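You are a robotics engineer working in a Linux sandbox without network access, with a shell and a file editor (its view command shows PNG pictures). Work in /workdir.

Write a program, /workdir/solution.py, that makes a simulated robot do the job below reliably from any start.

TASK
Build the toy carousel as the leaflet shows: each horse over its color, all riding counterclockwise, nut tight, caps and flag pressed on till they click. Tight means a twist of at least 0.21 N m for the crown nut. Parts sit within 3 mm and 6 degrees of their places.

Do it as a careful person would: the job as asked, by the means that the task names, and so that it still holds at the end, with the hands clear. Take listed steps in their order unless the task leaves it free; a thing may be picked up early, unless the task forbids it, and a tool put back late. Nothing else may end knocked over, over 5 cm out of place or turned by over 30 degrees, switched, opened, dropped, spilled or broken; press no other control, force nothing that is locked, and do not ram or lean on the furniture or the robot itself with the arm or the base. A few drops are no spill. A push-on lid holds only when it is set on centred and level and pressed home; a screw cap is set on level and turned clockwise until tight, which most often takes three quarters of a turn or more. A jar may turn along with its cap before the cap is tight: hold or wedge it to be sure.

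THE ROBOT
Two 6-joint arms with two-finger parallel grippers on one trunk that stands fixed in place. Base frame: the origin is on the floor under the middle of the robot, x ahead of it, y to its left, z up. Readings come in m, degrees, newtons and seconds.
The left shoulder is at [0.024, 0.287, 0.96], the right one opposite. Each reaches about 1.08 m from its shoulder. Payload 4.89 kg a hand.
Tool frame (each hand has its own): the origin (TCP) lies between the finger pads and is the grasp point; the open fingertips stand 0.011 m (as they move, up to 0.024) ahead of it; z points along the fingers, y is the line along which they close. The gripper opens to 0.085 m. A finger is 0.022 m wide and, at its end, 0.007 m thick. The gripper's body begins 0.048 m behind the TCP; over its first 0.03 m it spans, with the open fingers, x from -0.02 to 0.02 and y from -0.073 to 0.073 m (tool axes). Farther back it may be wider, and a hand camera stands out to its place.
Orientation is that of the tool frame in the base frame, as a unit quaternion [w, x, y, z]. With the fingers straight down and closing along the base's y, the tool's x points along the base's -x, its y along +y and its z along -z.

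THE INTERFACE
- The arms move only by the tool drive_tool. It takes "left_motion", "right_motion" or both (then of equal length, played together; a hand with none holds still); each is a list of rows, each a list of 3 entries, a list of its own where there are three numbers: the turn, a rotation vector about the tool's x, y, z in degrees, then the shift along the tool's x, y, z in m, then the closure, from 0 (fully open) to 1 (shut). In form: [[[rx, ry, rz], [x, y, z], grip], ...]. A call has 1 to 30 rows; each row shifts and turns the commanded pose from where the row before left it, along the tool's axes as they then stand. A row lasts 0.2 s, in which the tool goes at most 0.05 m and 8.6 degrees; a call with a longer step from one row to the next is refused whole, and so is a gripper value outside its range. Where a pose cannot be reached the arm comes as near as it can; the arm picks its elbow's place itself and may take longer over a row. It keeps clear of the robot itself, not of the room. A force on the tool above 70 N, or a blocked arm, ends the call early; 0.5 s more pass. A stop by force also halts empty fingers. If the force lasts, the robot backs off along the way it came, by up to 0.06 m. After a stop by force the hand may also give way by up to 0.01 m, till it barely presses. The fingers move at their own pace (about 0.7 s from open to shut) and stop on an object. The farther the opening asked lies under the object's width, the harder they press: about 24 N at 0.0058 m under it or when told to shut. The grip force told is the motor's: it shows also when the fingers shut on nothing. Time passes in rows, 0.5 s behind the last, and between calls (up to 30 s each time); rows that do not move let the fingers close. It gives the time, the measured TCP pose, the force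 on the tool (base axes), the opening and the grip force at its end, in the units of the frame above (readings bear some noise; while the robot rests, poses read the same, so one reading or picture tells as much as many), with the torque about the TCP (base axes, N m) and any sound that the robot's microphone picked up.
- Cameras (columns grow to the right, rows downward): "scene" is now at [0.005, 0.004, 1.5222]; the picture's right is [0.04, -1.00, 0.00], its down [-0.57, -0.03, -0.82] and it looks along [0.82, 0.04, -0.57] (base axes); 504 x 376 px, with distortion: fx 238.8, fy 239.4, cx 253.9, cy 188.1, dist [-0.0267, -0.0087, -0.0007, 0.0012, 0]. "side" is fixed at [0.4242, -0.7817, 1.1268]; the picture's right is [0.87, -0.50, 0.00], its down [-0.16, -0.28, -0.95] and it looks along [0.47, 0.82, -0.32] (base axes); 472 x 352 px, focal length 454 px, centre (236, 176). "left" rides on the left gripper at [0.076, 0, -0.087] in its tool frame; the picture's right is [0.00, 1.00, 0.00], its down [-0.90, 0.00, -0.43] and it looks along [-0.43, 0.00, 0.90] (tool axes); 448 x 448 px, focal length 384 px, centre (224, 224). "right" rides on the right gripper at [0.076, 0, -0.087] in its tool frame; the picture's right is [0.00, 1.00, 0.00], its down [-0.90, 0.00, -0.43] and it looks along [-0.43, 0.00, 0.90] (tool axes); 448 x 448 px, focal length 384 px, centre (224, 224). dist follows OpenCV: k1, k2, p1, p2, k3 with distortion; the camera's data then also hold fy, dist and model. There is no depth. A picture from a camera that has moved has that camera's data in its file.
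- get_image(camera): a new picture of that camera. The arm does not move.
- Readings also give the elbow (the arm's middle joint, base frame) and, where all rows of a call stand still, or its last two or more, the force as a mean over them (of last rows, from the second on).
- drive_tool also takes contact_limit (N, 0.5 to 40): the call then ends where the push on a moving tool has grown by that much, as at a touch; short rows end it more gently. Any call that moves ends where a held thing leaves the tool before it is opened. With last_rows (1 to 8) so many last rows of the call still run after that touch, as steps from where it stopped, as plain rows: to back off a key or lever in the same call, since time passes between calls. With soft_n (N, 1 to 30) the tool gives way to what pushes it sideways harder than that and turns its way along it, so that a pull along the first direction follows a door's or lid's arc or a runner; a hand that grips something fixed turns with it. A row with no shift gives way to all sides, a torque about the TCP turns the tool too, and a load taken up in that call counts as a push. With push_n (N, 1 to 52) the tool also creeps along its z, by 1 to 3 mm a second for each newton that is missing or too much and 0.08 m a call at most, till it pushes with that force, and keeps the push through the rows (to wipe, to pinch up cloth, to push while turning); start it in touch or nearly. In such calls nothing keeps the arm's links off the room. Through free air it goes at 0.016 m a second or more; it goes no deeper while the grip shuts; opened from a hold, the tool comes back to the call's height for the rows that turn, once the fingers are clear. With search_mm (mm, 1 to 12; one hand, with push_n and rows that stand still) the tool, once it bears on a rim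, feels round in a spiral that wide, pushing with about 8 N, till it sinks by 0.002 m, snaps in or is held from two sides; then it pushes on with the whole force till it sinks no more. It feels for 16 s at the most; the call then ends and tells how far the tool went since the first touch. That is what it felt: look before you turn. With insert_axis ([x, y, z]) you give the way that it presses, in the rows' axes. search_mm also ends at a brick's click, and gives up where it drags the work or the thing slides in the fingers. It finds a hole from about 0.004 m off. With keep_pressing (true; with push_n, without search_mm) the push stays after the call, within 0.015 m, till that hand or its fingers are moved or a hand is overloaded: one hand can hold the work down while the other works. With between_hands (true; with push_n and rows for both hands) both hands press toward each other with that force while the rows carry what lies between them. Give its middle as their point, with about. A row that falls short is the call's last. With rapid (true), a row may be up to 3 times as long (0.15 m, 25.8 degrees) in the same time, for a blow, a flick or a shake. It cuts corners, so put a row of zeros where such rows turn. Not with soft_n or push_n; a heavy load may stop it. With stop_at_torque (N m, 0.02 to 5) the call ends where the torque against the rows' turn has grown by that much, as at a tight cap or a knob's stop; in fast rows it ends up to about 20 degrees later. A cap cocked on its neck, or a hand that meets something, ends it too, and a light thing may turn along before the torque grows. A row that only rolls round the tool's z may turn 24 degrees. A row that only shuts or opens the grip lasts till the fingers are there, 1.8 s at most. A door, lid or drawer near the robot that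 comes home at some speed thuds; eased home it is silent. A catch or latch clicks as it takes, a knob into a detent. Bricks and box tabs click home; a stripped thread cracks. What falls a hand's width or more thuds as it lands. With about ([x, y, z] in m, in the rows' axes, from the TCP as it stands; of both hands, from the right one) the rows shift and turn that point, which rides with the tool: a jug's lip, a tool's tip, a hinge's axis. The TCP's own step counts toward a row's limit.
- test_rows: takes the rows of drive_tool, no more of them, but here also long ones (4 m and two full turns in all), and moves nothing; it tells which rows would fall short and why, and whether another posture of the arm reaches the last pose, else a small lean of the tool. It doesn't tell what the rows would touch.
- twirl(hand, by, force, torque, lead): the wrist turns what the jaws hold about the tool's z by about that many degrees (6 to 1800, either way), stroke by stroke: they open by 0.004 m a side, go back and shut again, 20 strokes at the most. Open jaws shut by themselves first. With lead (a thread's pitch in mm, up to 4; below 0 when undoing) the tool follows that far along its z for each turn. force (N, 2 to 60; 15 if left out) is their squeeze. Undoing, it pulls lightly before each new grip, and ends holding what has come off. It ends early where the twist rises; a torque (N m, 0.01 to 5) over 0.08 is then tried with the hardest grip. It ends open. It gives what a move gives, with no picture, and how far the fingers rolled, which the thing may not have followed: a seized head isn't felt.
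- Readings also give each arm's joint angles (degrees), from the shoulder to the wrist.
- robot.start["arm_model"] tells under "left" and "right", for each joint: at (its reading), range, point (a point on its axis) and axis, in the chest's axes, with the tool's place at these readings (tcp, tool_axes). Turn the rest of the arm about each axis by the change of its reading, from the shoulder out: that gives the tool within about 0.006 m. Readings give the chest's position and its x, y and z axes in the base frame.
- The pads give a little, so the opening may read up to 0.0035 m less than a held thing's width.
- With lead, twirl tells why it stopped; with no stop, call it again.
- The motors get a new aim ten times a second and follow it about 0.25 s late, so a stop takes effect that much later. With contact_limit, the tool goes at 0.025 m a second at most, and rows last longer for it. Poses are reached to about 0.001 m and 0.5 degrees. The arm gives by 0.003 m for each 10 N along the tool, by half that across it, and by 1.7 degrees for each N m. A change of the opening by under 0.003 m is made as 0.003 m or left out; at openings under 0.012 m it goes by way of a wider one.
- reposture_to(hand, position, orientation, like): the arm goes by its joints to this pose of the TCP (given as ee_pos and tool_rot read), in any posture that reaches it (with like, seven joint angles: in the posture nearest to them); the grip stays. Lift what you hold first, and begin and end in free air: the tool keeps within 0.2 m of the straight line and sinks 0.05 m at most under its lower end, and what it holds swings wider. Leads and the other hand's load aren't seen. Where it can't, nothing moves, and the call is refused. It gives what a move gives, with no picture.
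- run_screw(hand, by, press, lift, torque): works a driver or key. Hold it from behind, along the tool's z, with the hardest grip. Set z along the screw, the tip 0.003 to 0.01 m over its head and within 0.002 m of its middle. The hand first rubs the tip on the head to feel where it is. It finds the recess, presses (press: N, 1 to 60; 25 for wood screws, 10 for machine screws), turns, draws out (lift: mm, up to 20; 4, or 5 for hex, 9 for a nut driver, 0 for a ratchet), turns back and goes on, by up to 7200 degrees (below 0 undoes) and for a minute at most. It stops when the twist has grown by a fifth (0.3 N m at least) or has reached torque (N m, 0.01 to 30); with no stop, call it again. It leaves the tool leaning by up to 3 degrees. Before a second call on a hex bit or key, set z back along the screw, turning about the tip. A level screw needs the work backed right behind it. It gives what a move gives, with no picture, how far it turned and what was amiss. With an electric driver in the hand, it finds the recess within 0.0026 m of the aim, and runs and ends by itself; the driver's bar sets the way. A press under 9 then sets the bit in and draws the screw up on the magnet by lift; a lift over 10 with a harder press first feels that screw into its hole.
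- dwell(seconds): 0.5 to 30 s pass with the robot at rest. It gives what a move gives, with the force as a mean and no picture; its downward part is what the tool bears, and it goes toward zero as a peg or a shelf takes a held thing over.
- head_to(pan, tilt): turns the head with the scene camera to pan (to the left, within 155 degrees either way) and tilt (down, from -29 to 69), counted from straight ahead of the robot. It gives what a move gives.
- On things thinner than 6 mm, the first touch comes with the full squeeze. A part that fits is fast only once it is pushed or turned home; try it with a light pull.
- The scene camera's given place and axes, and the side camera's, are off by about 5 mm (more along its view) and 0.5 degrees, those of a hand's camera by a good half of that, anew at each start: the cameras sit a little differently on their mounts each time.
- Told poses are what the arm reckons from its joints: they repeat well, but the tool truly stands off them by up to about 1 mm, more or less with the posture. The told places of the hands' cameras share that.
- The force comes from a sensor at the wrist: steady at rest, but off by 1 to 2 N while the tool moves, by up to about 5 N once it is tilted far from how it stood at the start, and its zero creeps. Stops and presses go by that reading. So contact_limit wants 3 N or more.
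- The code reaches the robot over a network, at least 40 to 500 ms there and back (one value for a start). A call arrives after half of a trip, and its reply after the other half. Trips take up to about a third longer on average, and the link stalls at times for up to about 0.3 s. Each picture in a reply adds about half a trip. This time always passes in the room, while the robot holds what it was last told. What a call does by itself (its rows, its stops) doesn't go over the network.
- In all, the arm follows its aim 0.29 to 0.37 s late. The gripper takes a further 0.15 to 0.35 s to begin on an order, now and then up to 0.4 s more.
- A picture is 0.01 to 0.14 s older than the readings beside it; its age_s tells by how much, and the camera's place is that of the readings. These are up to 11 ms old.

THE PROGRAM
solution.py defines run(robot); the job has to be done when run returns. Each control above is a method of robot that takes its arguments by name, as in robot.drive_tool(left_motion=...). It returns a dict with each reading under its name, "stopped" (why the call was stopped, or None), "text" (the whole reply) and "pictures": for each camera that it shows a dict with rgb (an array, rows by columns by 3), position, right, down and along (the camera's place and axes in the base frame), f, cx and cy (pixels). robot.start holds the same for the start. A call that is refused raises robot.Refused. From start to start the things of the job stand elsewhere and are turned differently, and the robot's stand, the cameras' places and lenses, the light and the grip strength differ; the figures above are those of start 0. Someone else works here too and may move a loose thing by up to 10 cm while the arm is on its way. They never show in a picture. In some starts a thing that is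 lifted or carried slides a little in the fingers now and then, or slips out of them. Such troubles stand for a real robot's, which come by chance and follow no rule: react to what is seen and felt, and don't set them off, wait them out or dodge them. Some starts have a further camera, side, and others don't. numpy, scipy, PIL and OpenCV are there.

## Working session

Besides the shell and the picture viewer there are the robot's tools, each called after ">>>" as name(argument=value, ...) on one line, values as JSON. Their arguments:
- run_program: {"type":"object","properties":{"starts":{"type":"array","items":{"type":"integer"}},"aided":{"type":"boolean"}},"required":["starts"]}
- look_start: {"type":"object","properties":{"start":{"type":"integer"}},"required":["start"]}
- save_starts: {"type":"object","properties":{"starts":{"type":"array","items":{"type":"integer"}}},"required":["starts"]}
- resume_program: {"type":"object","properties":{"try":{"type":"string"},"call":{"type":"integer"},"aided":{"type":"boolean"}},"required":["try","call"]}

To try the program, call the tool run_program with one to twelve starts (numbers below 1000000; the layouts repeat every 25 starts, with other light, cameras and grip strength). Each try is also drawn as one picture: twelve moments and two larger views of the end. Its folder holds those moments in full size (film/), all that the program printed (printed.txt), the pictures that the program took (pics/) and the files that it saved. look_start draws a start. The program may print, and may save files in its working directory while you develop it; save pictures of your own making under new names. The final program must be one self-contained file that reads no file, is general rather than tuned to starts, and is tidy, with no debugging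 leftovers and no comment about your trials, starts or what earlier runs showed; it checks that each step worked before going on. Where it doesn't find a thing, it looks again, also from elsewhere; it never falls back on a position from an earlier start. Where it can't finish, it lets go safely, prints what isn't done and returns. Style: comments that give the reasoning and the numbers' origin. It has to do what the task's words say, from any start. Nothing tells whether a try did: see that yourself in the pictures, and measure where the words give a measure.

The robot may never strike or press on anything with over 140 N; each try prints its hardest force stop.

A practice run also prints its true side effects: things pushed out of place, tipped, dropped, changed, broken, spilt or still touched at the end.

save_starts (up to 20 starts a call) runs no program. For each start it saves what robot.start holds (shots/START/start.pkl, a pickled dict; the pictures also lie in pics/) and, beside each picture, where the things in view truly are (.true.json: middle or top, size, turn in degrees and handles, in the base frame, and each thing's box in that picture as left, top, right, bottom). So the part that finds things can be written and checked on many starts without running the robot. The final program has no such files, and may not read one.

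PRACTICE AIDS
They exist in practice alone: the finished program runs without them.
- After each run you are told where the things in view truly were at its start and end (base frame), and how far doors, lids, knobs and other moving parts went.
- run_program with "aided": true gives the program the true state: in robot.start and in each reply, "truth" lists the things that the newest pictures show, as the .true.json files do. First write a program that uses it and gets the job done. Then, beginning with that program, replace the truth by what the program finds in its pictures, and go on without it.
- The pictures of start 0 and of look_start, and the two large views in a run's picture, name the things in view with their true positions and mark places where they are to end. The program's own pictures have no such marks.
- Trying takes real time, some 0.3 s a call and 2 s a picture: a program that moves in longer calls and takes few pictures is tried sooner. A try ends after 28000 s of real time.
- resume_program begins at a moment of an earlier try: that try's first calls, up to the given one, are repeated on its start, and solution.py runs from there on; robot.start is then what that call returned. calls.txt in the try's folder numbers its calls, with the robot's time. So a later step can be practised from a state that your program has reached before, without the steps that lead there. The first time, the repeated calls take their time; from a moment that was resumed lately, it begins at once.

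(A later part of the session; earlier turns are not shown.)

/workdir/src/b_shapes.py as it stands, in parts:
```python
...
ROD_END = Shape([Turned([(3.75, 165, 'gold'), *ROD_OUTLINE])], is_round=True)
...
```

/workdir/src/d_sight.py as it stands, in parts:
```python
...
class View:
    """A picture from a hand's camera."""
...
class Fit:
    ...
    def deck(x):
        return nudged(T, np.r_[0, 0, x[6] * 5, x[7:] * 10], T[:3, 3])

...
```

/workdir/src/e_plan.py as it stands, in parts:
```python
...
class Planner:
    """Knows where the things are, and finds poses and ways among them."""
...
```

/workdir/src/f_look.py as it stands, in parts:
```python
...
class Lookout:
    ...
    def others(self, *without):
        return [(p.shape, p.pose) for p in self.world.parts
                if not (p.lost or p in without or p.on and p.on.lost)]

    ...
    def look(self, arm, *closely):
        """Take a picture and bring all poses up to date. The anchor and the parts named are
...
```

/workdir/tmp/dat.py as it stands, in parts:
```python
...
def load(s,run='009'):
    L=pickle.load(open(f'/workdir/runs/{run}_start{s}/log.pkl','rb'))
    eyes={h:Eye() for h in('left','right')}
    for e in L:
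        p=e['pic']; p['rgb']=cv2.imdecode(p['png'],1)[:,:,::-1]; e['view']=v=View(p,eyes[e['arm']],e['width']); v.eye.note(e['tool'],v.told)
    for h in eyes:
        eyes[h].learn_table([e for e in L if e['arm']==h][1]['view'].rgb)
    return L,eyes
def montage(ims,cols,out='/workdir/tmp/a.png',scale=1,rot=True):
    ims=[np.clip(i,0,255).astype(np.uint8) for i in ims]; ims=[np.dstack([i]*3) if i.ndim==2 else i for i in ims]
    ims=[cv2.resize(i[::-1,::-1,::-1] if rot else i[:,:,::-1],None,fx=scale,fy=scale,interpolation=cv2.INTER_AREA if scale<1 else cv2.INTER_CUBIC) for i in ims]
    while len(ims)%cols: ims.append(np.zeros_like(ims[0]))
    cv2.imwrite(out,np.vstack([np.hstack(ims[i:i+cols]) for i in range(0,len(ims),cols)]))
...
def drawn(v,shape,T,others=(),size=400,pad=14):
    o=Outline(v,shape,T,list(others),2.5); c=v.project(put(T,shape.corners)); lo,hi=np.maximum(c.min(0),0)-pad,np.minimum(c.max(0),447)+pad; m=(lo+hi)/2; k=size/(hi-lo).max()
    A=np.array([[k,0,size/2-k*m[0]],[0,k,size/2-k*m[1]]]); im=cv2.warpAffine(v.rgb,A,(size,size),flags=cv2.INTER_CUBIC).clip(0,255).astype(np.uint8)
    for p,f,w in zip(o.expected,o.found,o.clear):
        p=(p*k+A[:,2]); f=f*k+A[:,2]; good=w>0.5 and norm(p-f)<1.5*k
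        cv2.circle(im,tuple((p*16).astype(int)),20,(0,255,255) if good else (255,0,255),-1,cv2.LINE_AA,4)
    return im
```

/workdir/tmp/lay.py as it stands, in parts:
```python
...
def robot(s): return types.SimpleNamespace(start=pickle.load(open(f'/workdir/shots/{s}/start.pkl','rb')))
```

```bash
cd /workdir/runs/011_start25; cut -c1-260 dev.txt | head -110
```

```text
   4.9   found#1 deck [803.6  75.2 742.2] lean 0  E[ 2.6 -2.8  2.2] t0 y-0
  13.5   found#3 deck [712.6  95.6 740. ] lean 0  E[ 3.6 -1.4  0. ] t0 y0
  38.6 adjust right [ 0.1 -0.  -0.1] [ 1.9 -1.6  0.4] [708.8  96.6 740.2]  E[-0.2 -0.4  0.2] t0 y0
  52.5   found#13 rack [ 921.9 -194.   740.2] lean 0 
  52.5   found#13 pink horse [ 679.9 -129.5  740.2] lean 0  E[ 0.1 -0.   0.8] t0 y-1
  52.5   found#13 blue horse [732.2 -96.1 740.2] lean 0  E[0.2 0.4 0.8] t0 y-0
  52.5   found#13 yellow horse [ 635.7 -227.6  740.2] lean 0  E[-0.4 -0.1  0.8] t0 y-0
  52.5   found#13 green horse [ 805.3 -314.5  740.2] lean 0  E[-0.7 -0.   0.8] t0 y-1
  52.5   found#13 white horse [ 851.5 -123.3  740.2] lean 0  E[0.3 0.2 0.8] t0 y-0
  52.5   found#13 cap [ 689.4 -322.8  740.2] lean 0  E[-43.6 -57.8   0.4] t0
  52.5   found#13 cap [ 732.  -265.3  740.2] lean 0  E[-1.  -0.3  0.4] t0
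  52.5   found#13 cap [ 745.2 -224.4  740.2] lean 0  E[-0.8 -0.4  0.4] t0
  52.5   found#13 cap [1055.2 -149.9  740.2] lean 0  E[ 0.2 -0.9  0.4] t0
  52.5   found#13 cap [1013.3 -348.1  740.2] lean 0  E[ -41.7 -199.1    0.4] t0
  65.6   found#14 deck [708.5  96.5 740.2] lean 0  E[-0.5 -0.5  0.2] t0 y-0
  92.5 adjust left [ 0.2 -0.1 -0.3] [0.7 0.6 2.2] [708.5  96.4 740.6]  E[-0.5 -0.6  0.6] t0 y0
 106.2   found#24 canopy [877.2 375.7 740.4] lean 0  E[ 0.2 -1.3  0.1] t0
 106.2   found#24 column [645.2 473.8 740.4] lean 0  E[-0.8 -0.2  0.9] t0
 106.2   found#24 flag [757.5 310.8 748.4] lean 90 
 106.2   found#24 nut [655.3 329.  740.4] lean 0 
 106.2 PLAN column None left cost 1.3  tilt 23/23 0.2s
 113.3   look#25 l c53 0.2s column s0.97 h1.00 n295 d[0.5 0.2 0. ] l0.0 E[-0.2  0.1  0.9] t0
 121.3   picked w37.5
 125.4   look#26 l c58 0.4s *column s0.83 h0.90 n318 d[ 0.4 -0.4 -0. ] l0.5 E[ 0.2 -0.4  0.7] t0 ; deck s1.00 h0.46 n190 d[ 0.1  0.3 -0.2] l0.0 E[-0.4 -0.3  0.3] t0 y-0
 125.4     rod [-0.7  0.  -0.1]
 128.5   look#27 l c60 0.4s *column s0.86 h0.90 n318 d[ 0. -0. -0.] l0.3 E[ 0.4 -0.5 -0.1] t1 ; deck s0.99 h0.48 n192 d[ 0.1 -0.  -0. ] l0.0 E[-0.2 -0.3  0.3] t0 y-0
 128.5     rod [-0.5  0.1 -0.1]
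 139.6     down touch h 118.2 xy-entry [-1.   0.3] xy-seat [-1.   0.3] F [ 2.  -0.4 -2.5]
 144.5     down touch h 119.7 xy-entry [-1.  0.] xy-seat [-1.  0.] F [ 0.4 -1.2 -1.6]
 155.9     down touch h 67.3 xy-entry [-0.6 -0.4] xy-seat [-0.6 -0.4] F [ 0.   0.2 -1.3]
 160.7     down touch h 68.2 xy-entry [ 0.  -0.2] xy-seat [ 0.  -0.2] F [-0.4 -3.9 -2.5]
 165.4     down touch h 70.8 xy-entry [ 0.5 -0.1] xy-seat [ 0.5 -0.1] F [ 4.1 -1.6 -2.7]
 172.7     down touch h 47.7 xy-entry [-0.3  0. ] xy-seat [-0.3  0. ] F [ 0.2 -0.1 -1.3]
 177.7     down touch h 49.4 xy-entry [0.4 0.2] xy-seat [0.4 0.2] F [ 3.8 -2.9 -2.6]
 182.7     down touch h 48.6 xy-entry [-0.2  1.4] xy-seat [-0.2  1.4] F [ 3.7  3.3 -3.2]
 187.5     down touch h 51.0 xy-entry [0.6 2. ] xy-seat [0.6 2. ] F [ 0.7  3.6 -2.1]
 192.3     down touch h 52.8 xy-entry [-0.1  1.2] xy-seat [-0.1  1.2] F [ 4.4  3.5 -3. ]
 199.9   look#28 l c95 0.4s *column s0.88 h0.98 n316 d[-1.6  0.7  0.6] l0.6 E[ 0.4 -0.2  0.6] t1 ; deck s0.99 h0.46 n194 d[-0.1  2.5 -0.1] l0.0 E[-0.3  0.2  0.2] t0 y-0
 199.9     rod [-0.2 -0.1 -0. ]
 202.9   look#29 l c97 0.4s *column s0.84 h0.97 n320 d[0.  0.  0.1] l0.3 E[ 0.2 -0.6  0. ] t0 ; deck s1.00 h0.50 n201 d[0.  0.  0.1] l0.0 E[-0.3  0.2  0.3] t0 y-1
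 202.9     rod [-0.7  0.1 -0.1]
 210.3     down touch h 147.5 xy-entry [-0.  -0.1] xy-seat [-0.  -0.1] F [ 1.1  0.4 -1.2]
 217.0     down touch h 129.4 xy-entry [-1.   0.6] xy-seat [-1.   0.6] F [ 1.5  0.2 -1.4]
 223.2     down touch h 118.3 xy-entry [-0.5 -0.4] xy-seat [-0.5 -0.4] F [ 1.8  1.5 -1.8]
 230.4     down touch h 94.5 xy-entry [0.3 0.2] xy-seat [0.3 0.2] F [ 1.  -0.4 -1. ]
 235.1     down touch h 98.1 xy-entry [ 0.3 -0.3] xy-seat [ 0.3 -0.3] F [ 5.2  0.3 -2. ]
 240.2     down touch h 96.5 xy-entry [ 0.2 -0.6] xy-seat [ 0.2 -0.6] F [ 1.6  1.3 -1. ]
 245.0     down touch h 98.7 xy-entry [ 0.8 -0.4] xy-seat [ 0.8 -0.4] F [ 4.6 -2.7 -1.2]
 249.9     down touch h 101.3 xy-entry [ 0.5 -0.2] xy-seat [ 0.5 -0.2] F [ 5.   0.7 -2.9]
 256.4     down touch h 84.3 xy-entry [ 0.7 -0.4] xy-seat [ 0.7 -0.4] F [ 1.4 -0.4 -1.1]
 261.2     down touch h 88.6 xy-entry [-0.3 -0.1] xy-seat [-0.3 -0.1] F [ 4.4 -2.6 -2.4]
 268.0   look#30 l c130 0.4s *column s0.84 h0.98 n310 d[-3.4 -0.6  1.4] l2.2 E[ 0.8  0.1 -0.4] t3 ; deck s0.98 h0.51 n211 d[-0.2 -0.1 -0. ] l0.0 E[-0.5  0.1  0.3] t0 y-1
 268.0     rod [-0.8 -0.  -0.1]
 270.9   look#31 l c132 0.4s *column s0.86 h0.98 n310 d[-0.  -0.  -0.1] l0.3 E[ 0.6 -0.   0.2] t0 ; deck s1.00 h0.55 n220 d[ 0.  -0.1  0.1] l0.0 E[-0.5  0.1  0.4] t0 y-1
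 270.9     rod [-1.   0.3 -0.1]
 278.2     down touch h 147.9 xy-entry [1.  0.2] xy-seat [1.  0.2] F [0.  0.  1.6]
 284.9     down touch h 129.1 xy-entry [0.  0.3] xy-seat [0.  0.3] F [ 1.3 -0.5 -0.6]
 292.1     down touch h 105.7 xy-entry [ 0.2 -0.3] xy-seat [ 0.2 -0.3] F [ 1.5  0.8 -0.6]
 296.8     down touch h 108.1 xy-entry [0.8 0.1] xy-seat [0.8 0.1] F [ 0.9 -1.1 -1.5]
 301.4     down touch h 111.3 xy-entry [1.  0.1] xy-seat [1.  0.1] F [ 5.3 -1.5 -0.7]
 306.3     down touch h 110.2 xy-entry [ 0.5 -0.2] xy-seat [ 0.5 -0.2] F [ 1.7  0.8 -0.9]
 311.1     down touch h 114.2 xy-entry [1.4 2.1] xy-seat [1.4 2.1] F [ 4.5 -1.4 -1.8]
 315.9     down touch h 118.1 xy-entry [-1.1 -3.8] xy-seat [-1.1 -3.8] F [ 4.2 -2.2  0.2]
 320.6     down touch h 121.0 xy-entry [2.8 2. ] xy-seat [2.8 2. ] F [ 0.6 -0.8 -0.7]
 325.3     down touch h 124.0 xy-entry [-0.9  2.1] xy-seat [-0.9  2.1] F [ 5.9  0.4 -1.1]
 329.9 PRINT Trouble: the column does not go on
 333.7   look#32 l c165 0.2s *column s0.94 h0.98 n305 d[-6.3  0.2  1.9] l4.3 E[ 0.4 -0.1  0.3] t5
 339.7     touch z 846.9 F [ 0.6 -0.5  0.8]
 341.1 PLAN column None left cost 1.3  tilt 23/23 0.2s
 346.3   look#33 l c172 0.2s column s0.96 h1.00 n292 d[0.3 0.3 0. ] l0.0 E[0.1 0.3 0.9] t0
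 353.6   picked w36.0
 357.7   look#34 l c177 0.3s *column s0.84 h0.98 n313 d[0.1 0.2 0.2] l0.8 E[ 0.5 -0.   0.2] t0 ; deck s1.00 h0.49 n201 d[3.3 1.2 0. ] l0.0 E[-0.2  0.2  0.4] t0 y-1
 357.7     rod [-0.6 -0.1 -0.1]
 360.5   look#35 l c179 0.3s *column s0.83 h0.98 n315 d[0. 0. 0.] l0.4 E[0.8 0.6 0.3] t0 ; deck s1.00 h0.50 n200 d[-0.   0.5 -0. ] l0.0 E[-0.2  0.7  0.4] t0 y-1
 360.5     rod [-1.4  0.3 -0.1]
 366.7     down touch h 158.5 xy-entry [ 0.  -0.7] xy-seat [ 0.  -0.7] F [ 2.  -1.  -1.3]
 371.7     down touch h 158.4 xy-entry [-0.3 -0.3] xy-seat [-0.3 -0.3] F [ 0.7 -0.5 -0.8]
 380.0     down touch h 124.2 xy-entry [ 0.1 -0.7] xy-seat [ 0.1 -0.7] F [ 2.1  0.  -1.7]
 385.2     down touch h 121.5 xy-entry [ 0.6 -0.4] xy-seat [ 0.6 -0.4] F [ 0.3 -0.1 -0.8]
 390.1     down touch h 122.5 xy-entry [-0.  -0.8] xy-seat [-0.  -0.8] F [ 4.2  0.1 -0.4]
 391.4    | 194 drive_tool stopped in row 3 (left hand): the held thing left the tool; the commanded pose is now the measured one
 391.4 PRINT Trouble: the column slipped out of the fingers
 394.2 FIND column
 400.8   look#36 l c199 0.2s deck s0.84 h1.00 n414 d[-0.2 -0.8  0. ] l0.0 E[-0.4 -0.2  0.4] t0 y-0
 415.2   found#39 column [711.7  99.5 771. ] lean 0  E[-0.3 -0.5  1.5] t0
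 415.2 PLAN column None left cost 1.3  tilt 22/23 0.2s
 424.1   look#40 l c209 0.4s deck s1.00 h0.60 n212 d[-0.   0.4  0.2] l0.0 E[-0.4  0.2  0.5] t0 y-0 ; column s0.98 h0.99 n277 d[-0.   0.1  0. ] l0.0 E[-0.3 -0.4  1.5] t0
 429.8     down free h 0.5 xy-entry [ 1.5 -2.3] xy-seat [ 1.5 -2.3] F [0.6 0.1 0. ]
 432.2   picked w36.3
 437.8   look#41 l c214 0.4s *column s0.90 h0.98 n317 d[ 0.3 -0.1  0.3] l0.4 E[0.  0.  0.1] t0 ; deck s0.98 h0.45 n184 d[-0.   0.  -0.3] l0.0 E[-0.4  0.2  0.3] t0 y-1 ; cap s0.40 h0.78 n7 d[0. 0. 0.] l0.0 E[ -41.7 -199.1    0.4] t0
 437.8     rod [0. 0. 0.]
 440.6   look#42 l c216 0.4s *column s0.89 h0.98 n319 d[0. 0. 0.] l0.1 E[-0.2  0.2 -0.2] t0 ; deck s0.99 h0.48 n186 d[0.  0.1 0.1] l0.0 E[-0.4  0.4  0.4] t0 y-1 ; cap s0.42 h0.88 n7 d[0. 0. 0.] l0.0 E[ -41.7 -199.1    0.4] t0
 440.6     rod [0. 0. 0.]
 451.8     down touch h 119.6 xy-entry [-0.5 -0. ] xy-seat [-0.5 -0. ] F [ 1.8 -0.8 -0.8]
 457.1     down touch h 116.2 xy-entry [-0.4  0.3] xy-seat [-0.4  0.3] F [ 1.5 -1.5 -0.8]
 464.3     down touch h 94.0 xy-entry [-0.4 -0.1] xy-seat [-0.4 -0.1] F [ 0.7 -0.5 -1. ]
 469.4     down touch h 92.2 xy-entry [ 0.3 -0.8] xy-seat [ 0.3 -0.8] F [ 1.1 -3.  -1.1]
 474.2     down touch h 94.0 xy-entry [ 0.1 -0.7] xy-seat [ 0.1 -0.7] F [ 2.6 -1.6 -2.3]
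 485.7     down touch h 39.2 xy-entry [ 0.3 -0.5] xy-seat [ 0.3 -0.5] F [ 0.7 -0.5 -1.1]
 490.4     down touch h 42.7 xy-entry [0.3 0.2] xy-seat [0.3 0.2] F [ 3.7 -4.7 -2.2]
 496.0     down touch h 36.3 xy-entry [-1.   0.6] xy-seat [-1.   0.6] F [ 4.4 -0.4 -2.3]
 500.8     down touch h 39.3 xy-entry [-0.1  1. ] xy-seat [-0.1  1. ] F [-3.8 -0.4 -2.5]
 505.9     down touch h 35.8 xy-entry [-1.2  1. ] xy-seat [-1.2  1. ] F [ 4.6 -0.1 -2.1]
 513.9   look#43 l c251 0.6s *column s0.90 h0.98 n318 d[ 0.1 -0.  -0. ] l0.2 E[ 0.6 -0.8  0.8] t0 ; deck s0.98 h0.45 n184 d[-1.1  1.2 -0.1] l0.0 E[-0.4 -0.5  0.3] t0 y-1 ; cap s0.33 h0.80 n4 d[0. 0. 0.] l0.0 E[ 0.2 -0.9  0.4] t0 LOST ; cap s0.42 h0.88 n7 d[0. 
 513.9     rod [0. 0. 0.]
 517.2   look#44 l c253 0.8s *column s0.89 h0.98 n318 d[ 0.  0. -0.] l0.2 E[ 0.7 -0.3 -0.1] t0 ; deck s0.99 h0.48 n187 d[-0.1  0.1  0. ] l0.0 E[-0.5 -0.4  0.3] t0 y-1 ; cap s0.48 h0.88 n7 d[0. 0. 0.] l0.0 E[ -41.7 -199.1    0.4] t0
 517.2     rod [0. 0. 0.]
 530.4     down touch h 103.2 xy-entry [-0.3 -0.3] xy-seat [-0.3 -0.3] F [ 2.2 -0.8 -1.9]
 535.1     down touch h 105.6 xy-entry [0.2 0.5] xy-seat [0.2 0.5] F [ 0.6 -0.3 -1.6]
 541.2     down touch h 94.6 xy-entry [-0.4 -0.6] xy-seat [-0.4 -0.6] F [ 0.9  0.  -0.6]
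```

View /workdir/runs/011_start25/film.png

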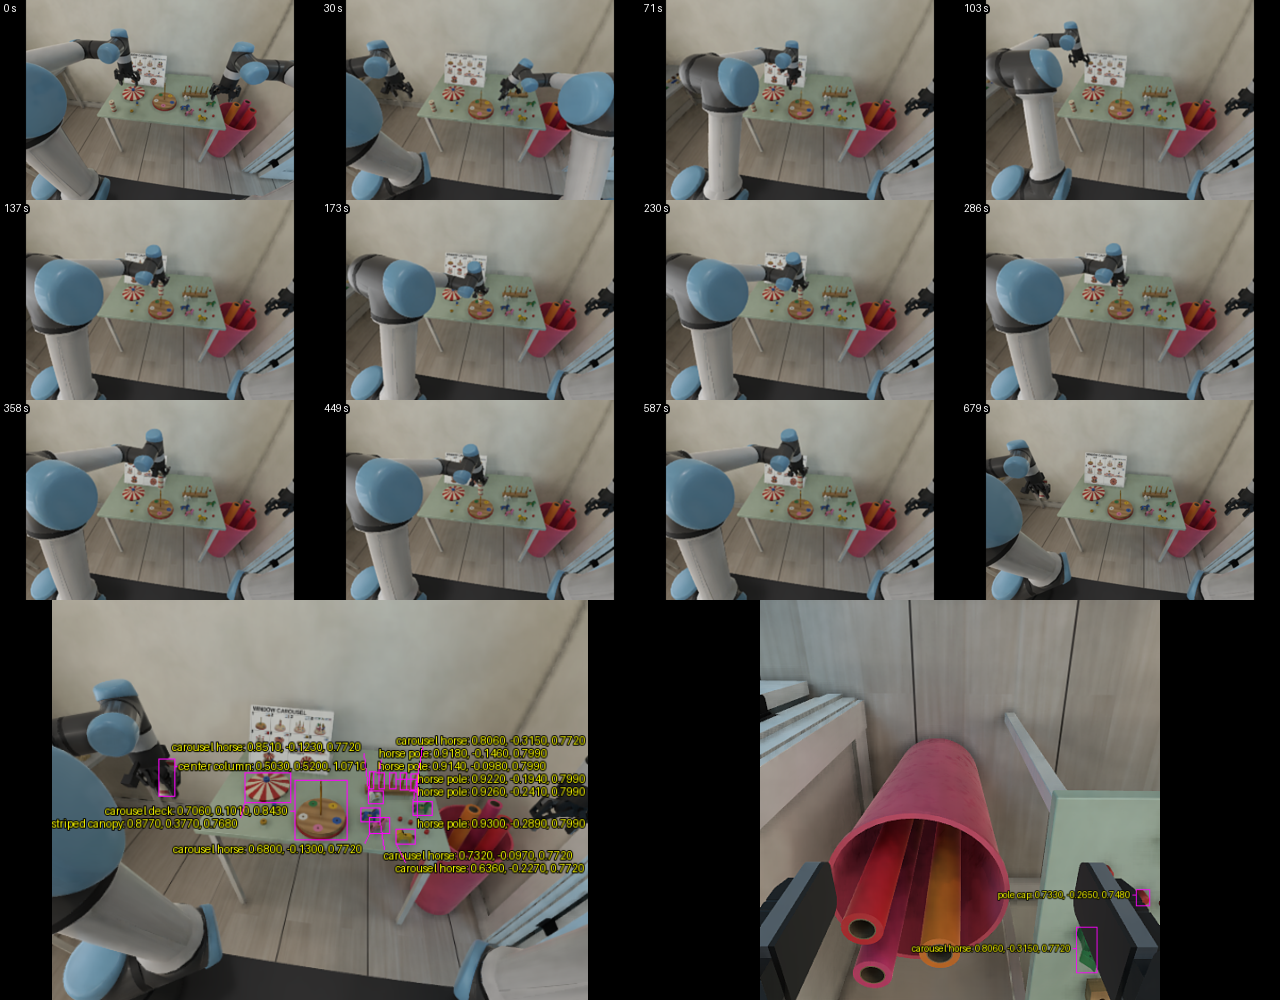

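```bash
cd /workdir/tmp; cat >> dat.py <<'EOF'
def states(run):
    f=open(glob.glob(f'/workdir/runs/*{run}')[-1]+'/states.pkl','rb'); S={}
    while True:
        try: s=pickle.load(f)
        except Exception: return S
        S[s['n']]=s
def restore(s):
    """-> world, lookout, arm, view as they were before that look"""
    r=lay.robot(0); w=Planner(r); lo=Lookout(r,w); arm=w.arms[s['arm']=='right']; arm.eye.__dict__.update(s['eye']); w.table=s['table']
    for p,d in zip(w.parts,s['parts']):
        p.__dict__.update(d); p.on=None if d['on'] is None else w.parts[d['on']]
    if s['load'] is not None: arm.load=w.parts[s['load']]; arm.grasp=s['grasp']
    p=dict(s['pic']); p['rgb']=cv2.imdecode(p['png'],1)[:,:,::-1]; v=View(p,arm.eye,s['width']); arm.aim=v.tool; lo.snap=lambda arm:v
    return w,lo,arm,v
EOF
cat > v1.py <<'EOF'
from dat import *
S=states('011_start25'); ims=[]
for n in(26,27,35):
    w,lo,arm,v=restore(S[n]); lo.look(arm); ims.append(cv2.resize(v.rgb,(400,400)))
    ims.append(drawn(v,ROD_END,w.deck.pose,lo.others(w.deck)))
montage(ims[::2]+ims[1::2],3)
EOF
OMP_NUM_THREADS=1 python v1.py; sed -n '118,150p' /workdir/runs/011_start25/dev.txt | cut -c1-200
```

```text
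 588.2   look#45 l c287 0.7s *column s0.90 h0.98 n318 d[ 0.4 -0.  -0.2] l0.6 E[ 0.1 -0.7 -0.1] t0 ; deck s0.99 h0.46 n181 d[-3.4 -0.7 -0.1] l0.0 E[-0.9 -0.1  0.2] t0 y-0 ; cap s0.45 h0.88 n7 d[0. 0. 0
 588.2     rod [0. 0. 0.]
 591.5   look#46 l c289 0.6s *column s0.89 h0.98 n314 d[-0.  0. -0.] l0.1 E[ 0.1  0.1 -0.3] t0 ; deck s1.00 h0.46 n177 d[0.4 0.2 0.1] l0.0 E[-0.5  0.   0.3] t0 y-0
 591.5     rod [0. 0. 0.]
 599.0     down touch h 148.1 xy-entry [-0.5 -0.3] xy-seat [-0.5 -0.3] F [ 1.1 -0.4  0.7]
 604.0     down touch h 148.0 xy-entry [-0.3  0.8] xy-seat [-0.3  0.8] F [ 0.9 -1.3  0.4]
 608.9     down touch h 147.9 xy-entry [ 0.3 -1.2] xy-seat [ 0.3 -1.2] F [0.6 0.3 0.2]
 613.7     down touch h 148.0 xy-entry [0.8 0.2] xy-seat [0.8 0.2] F [ 0.6 -0.4  0.1]
 618.6     down touch h 147.9 xy-entry [-0.6 -0.6] xy-seat [-0.6 -0.6] F [ 1.5 -0.3  0.3]
 623.5     down touch h 147.8 xy-entry [ 1.  -1.4] xy-seat [ 1.  -1.4] F [ 0.3  0.  -0.4]
 628.7     down touch h 147.9 xy-entry [ 0.8 -0.1] xy-seat [ 0.8 -0.1] F [ 1.5 -1.5 -0.3]
 633.5     down touch h 147.7 xy-entry [-0.1 -0.6] xy-seat [-0.1 -0.6] F [ 1.8  0.3 -0.6]
 638.4     down touch h 147.9 xy-entry [ 2.1 -0.3] xy-seat [ 2.1 -0.3] F [ 0.4 -0.7  0.9]
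 644.9     down touch h 130.3 xy-entry [-2.5  0.5] xy-seat [-2.5  0.5] F [ 1.4 -0.9 -2. ]
 649.3 PRINT Trouble: the column does not go on
 652.3    | 321 drive_tool stops so far: 1, the hardest at 87 N / stopped in row 10 (left hand): the force on the tool passed its limit at 87 N (the readings are from after the stop); the commanded po
 652.3 PRINT Trouble: stopped in row 10 (left hand): the force on the tool passed its limit at 87 N (the readings are from after the stop); the commanded pose is now the measured one
 656.2    | 322 drive_tool stops so far: 2, the hardest at 87 N / stopped in row 16 (left hand): the force on the tool passed its limit at 70 N (the readings are from after the stop); the commanded po
 656.2 PRINT Trouble: stopped in row 16 (left hand): the force on the tool passed its limit at 70 N (the readings are from after the stop); the commanded pose is now the measured one
 660.5    | 323 drive_tool stops so far: 3, the hardest at 87 N / stopped in row 17 (left hand): the force on the tool passed its limit at 84 N (the readings are from after the stop); the commanded po
 660.5 PRINT Trouble: stopped in row 17 (left hand): the force on the tool passed its limit at 84 N (the readings are from after the stop); the commanded pose is now the measured one
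 664.4    | 324 drive_tool stops so far: 4, the hardest at 87 N / stopped in row 16 (left hand): the force on the tool passed its limit at 70 N (the readings are from after the stop); the commanded po
 664.4 PRINT Trouble: stopped in row 16 (left hand): the force on the tool passed its limit at 70 N (the readings are from after the stop); the commanded pose is now the measured one
 668.3    | 325 drive_tool stops so far: 5, the hardest at 87 N / stopped in row 16 (left hand): the force on the tool passed its limit at 70 N (the readings are from after the stop); the commanded po
 668.3 PRINT Trouble: stopped in row 16 (left hand): the force on the tool passed its limit at 70 N (the readings are from after the stop); the commanded pose is now the measured one
 668.3 PRINT Giving up: stopped in row 16 (left hand): the force on the tool passed its limit at 70 N (the readings are from after the stop); the commanded pose is now the measured one
 672.2    | 326 drive_tool stops so far: 6, the hardest at 87 N / stopped in row 16 (left hand): the force on the tool passed its limit at 70 N (the readings are from after the stop); the commanded po
 672.2 PRINT Trouble: stopped in row 16 (left hand): the force on the tool passed its limit at 70 N (the readings are from after the stop); the commanded pose is now the measured one
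 677.7    | 327 drive_tool stops so far: 6, the hardest at 87 N
 677.7 PRINT Not done: a column is not mounted.
 677.7 PRINT Not done: a pole is not mounted.
 677.7 PRINT Not done: a pole is not mounted.
 677.7 PRINT Not done: a pole is not mounted.
```

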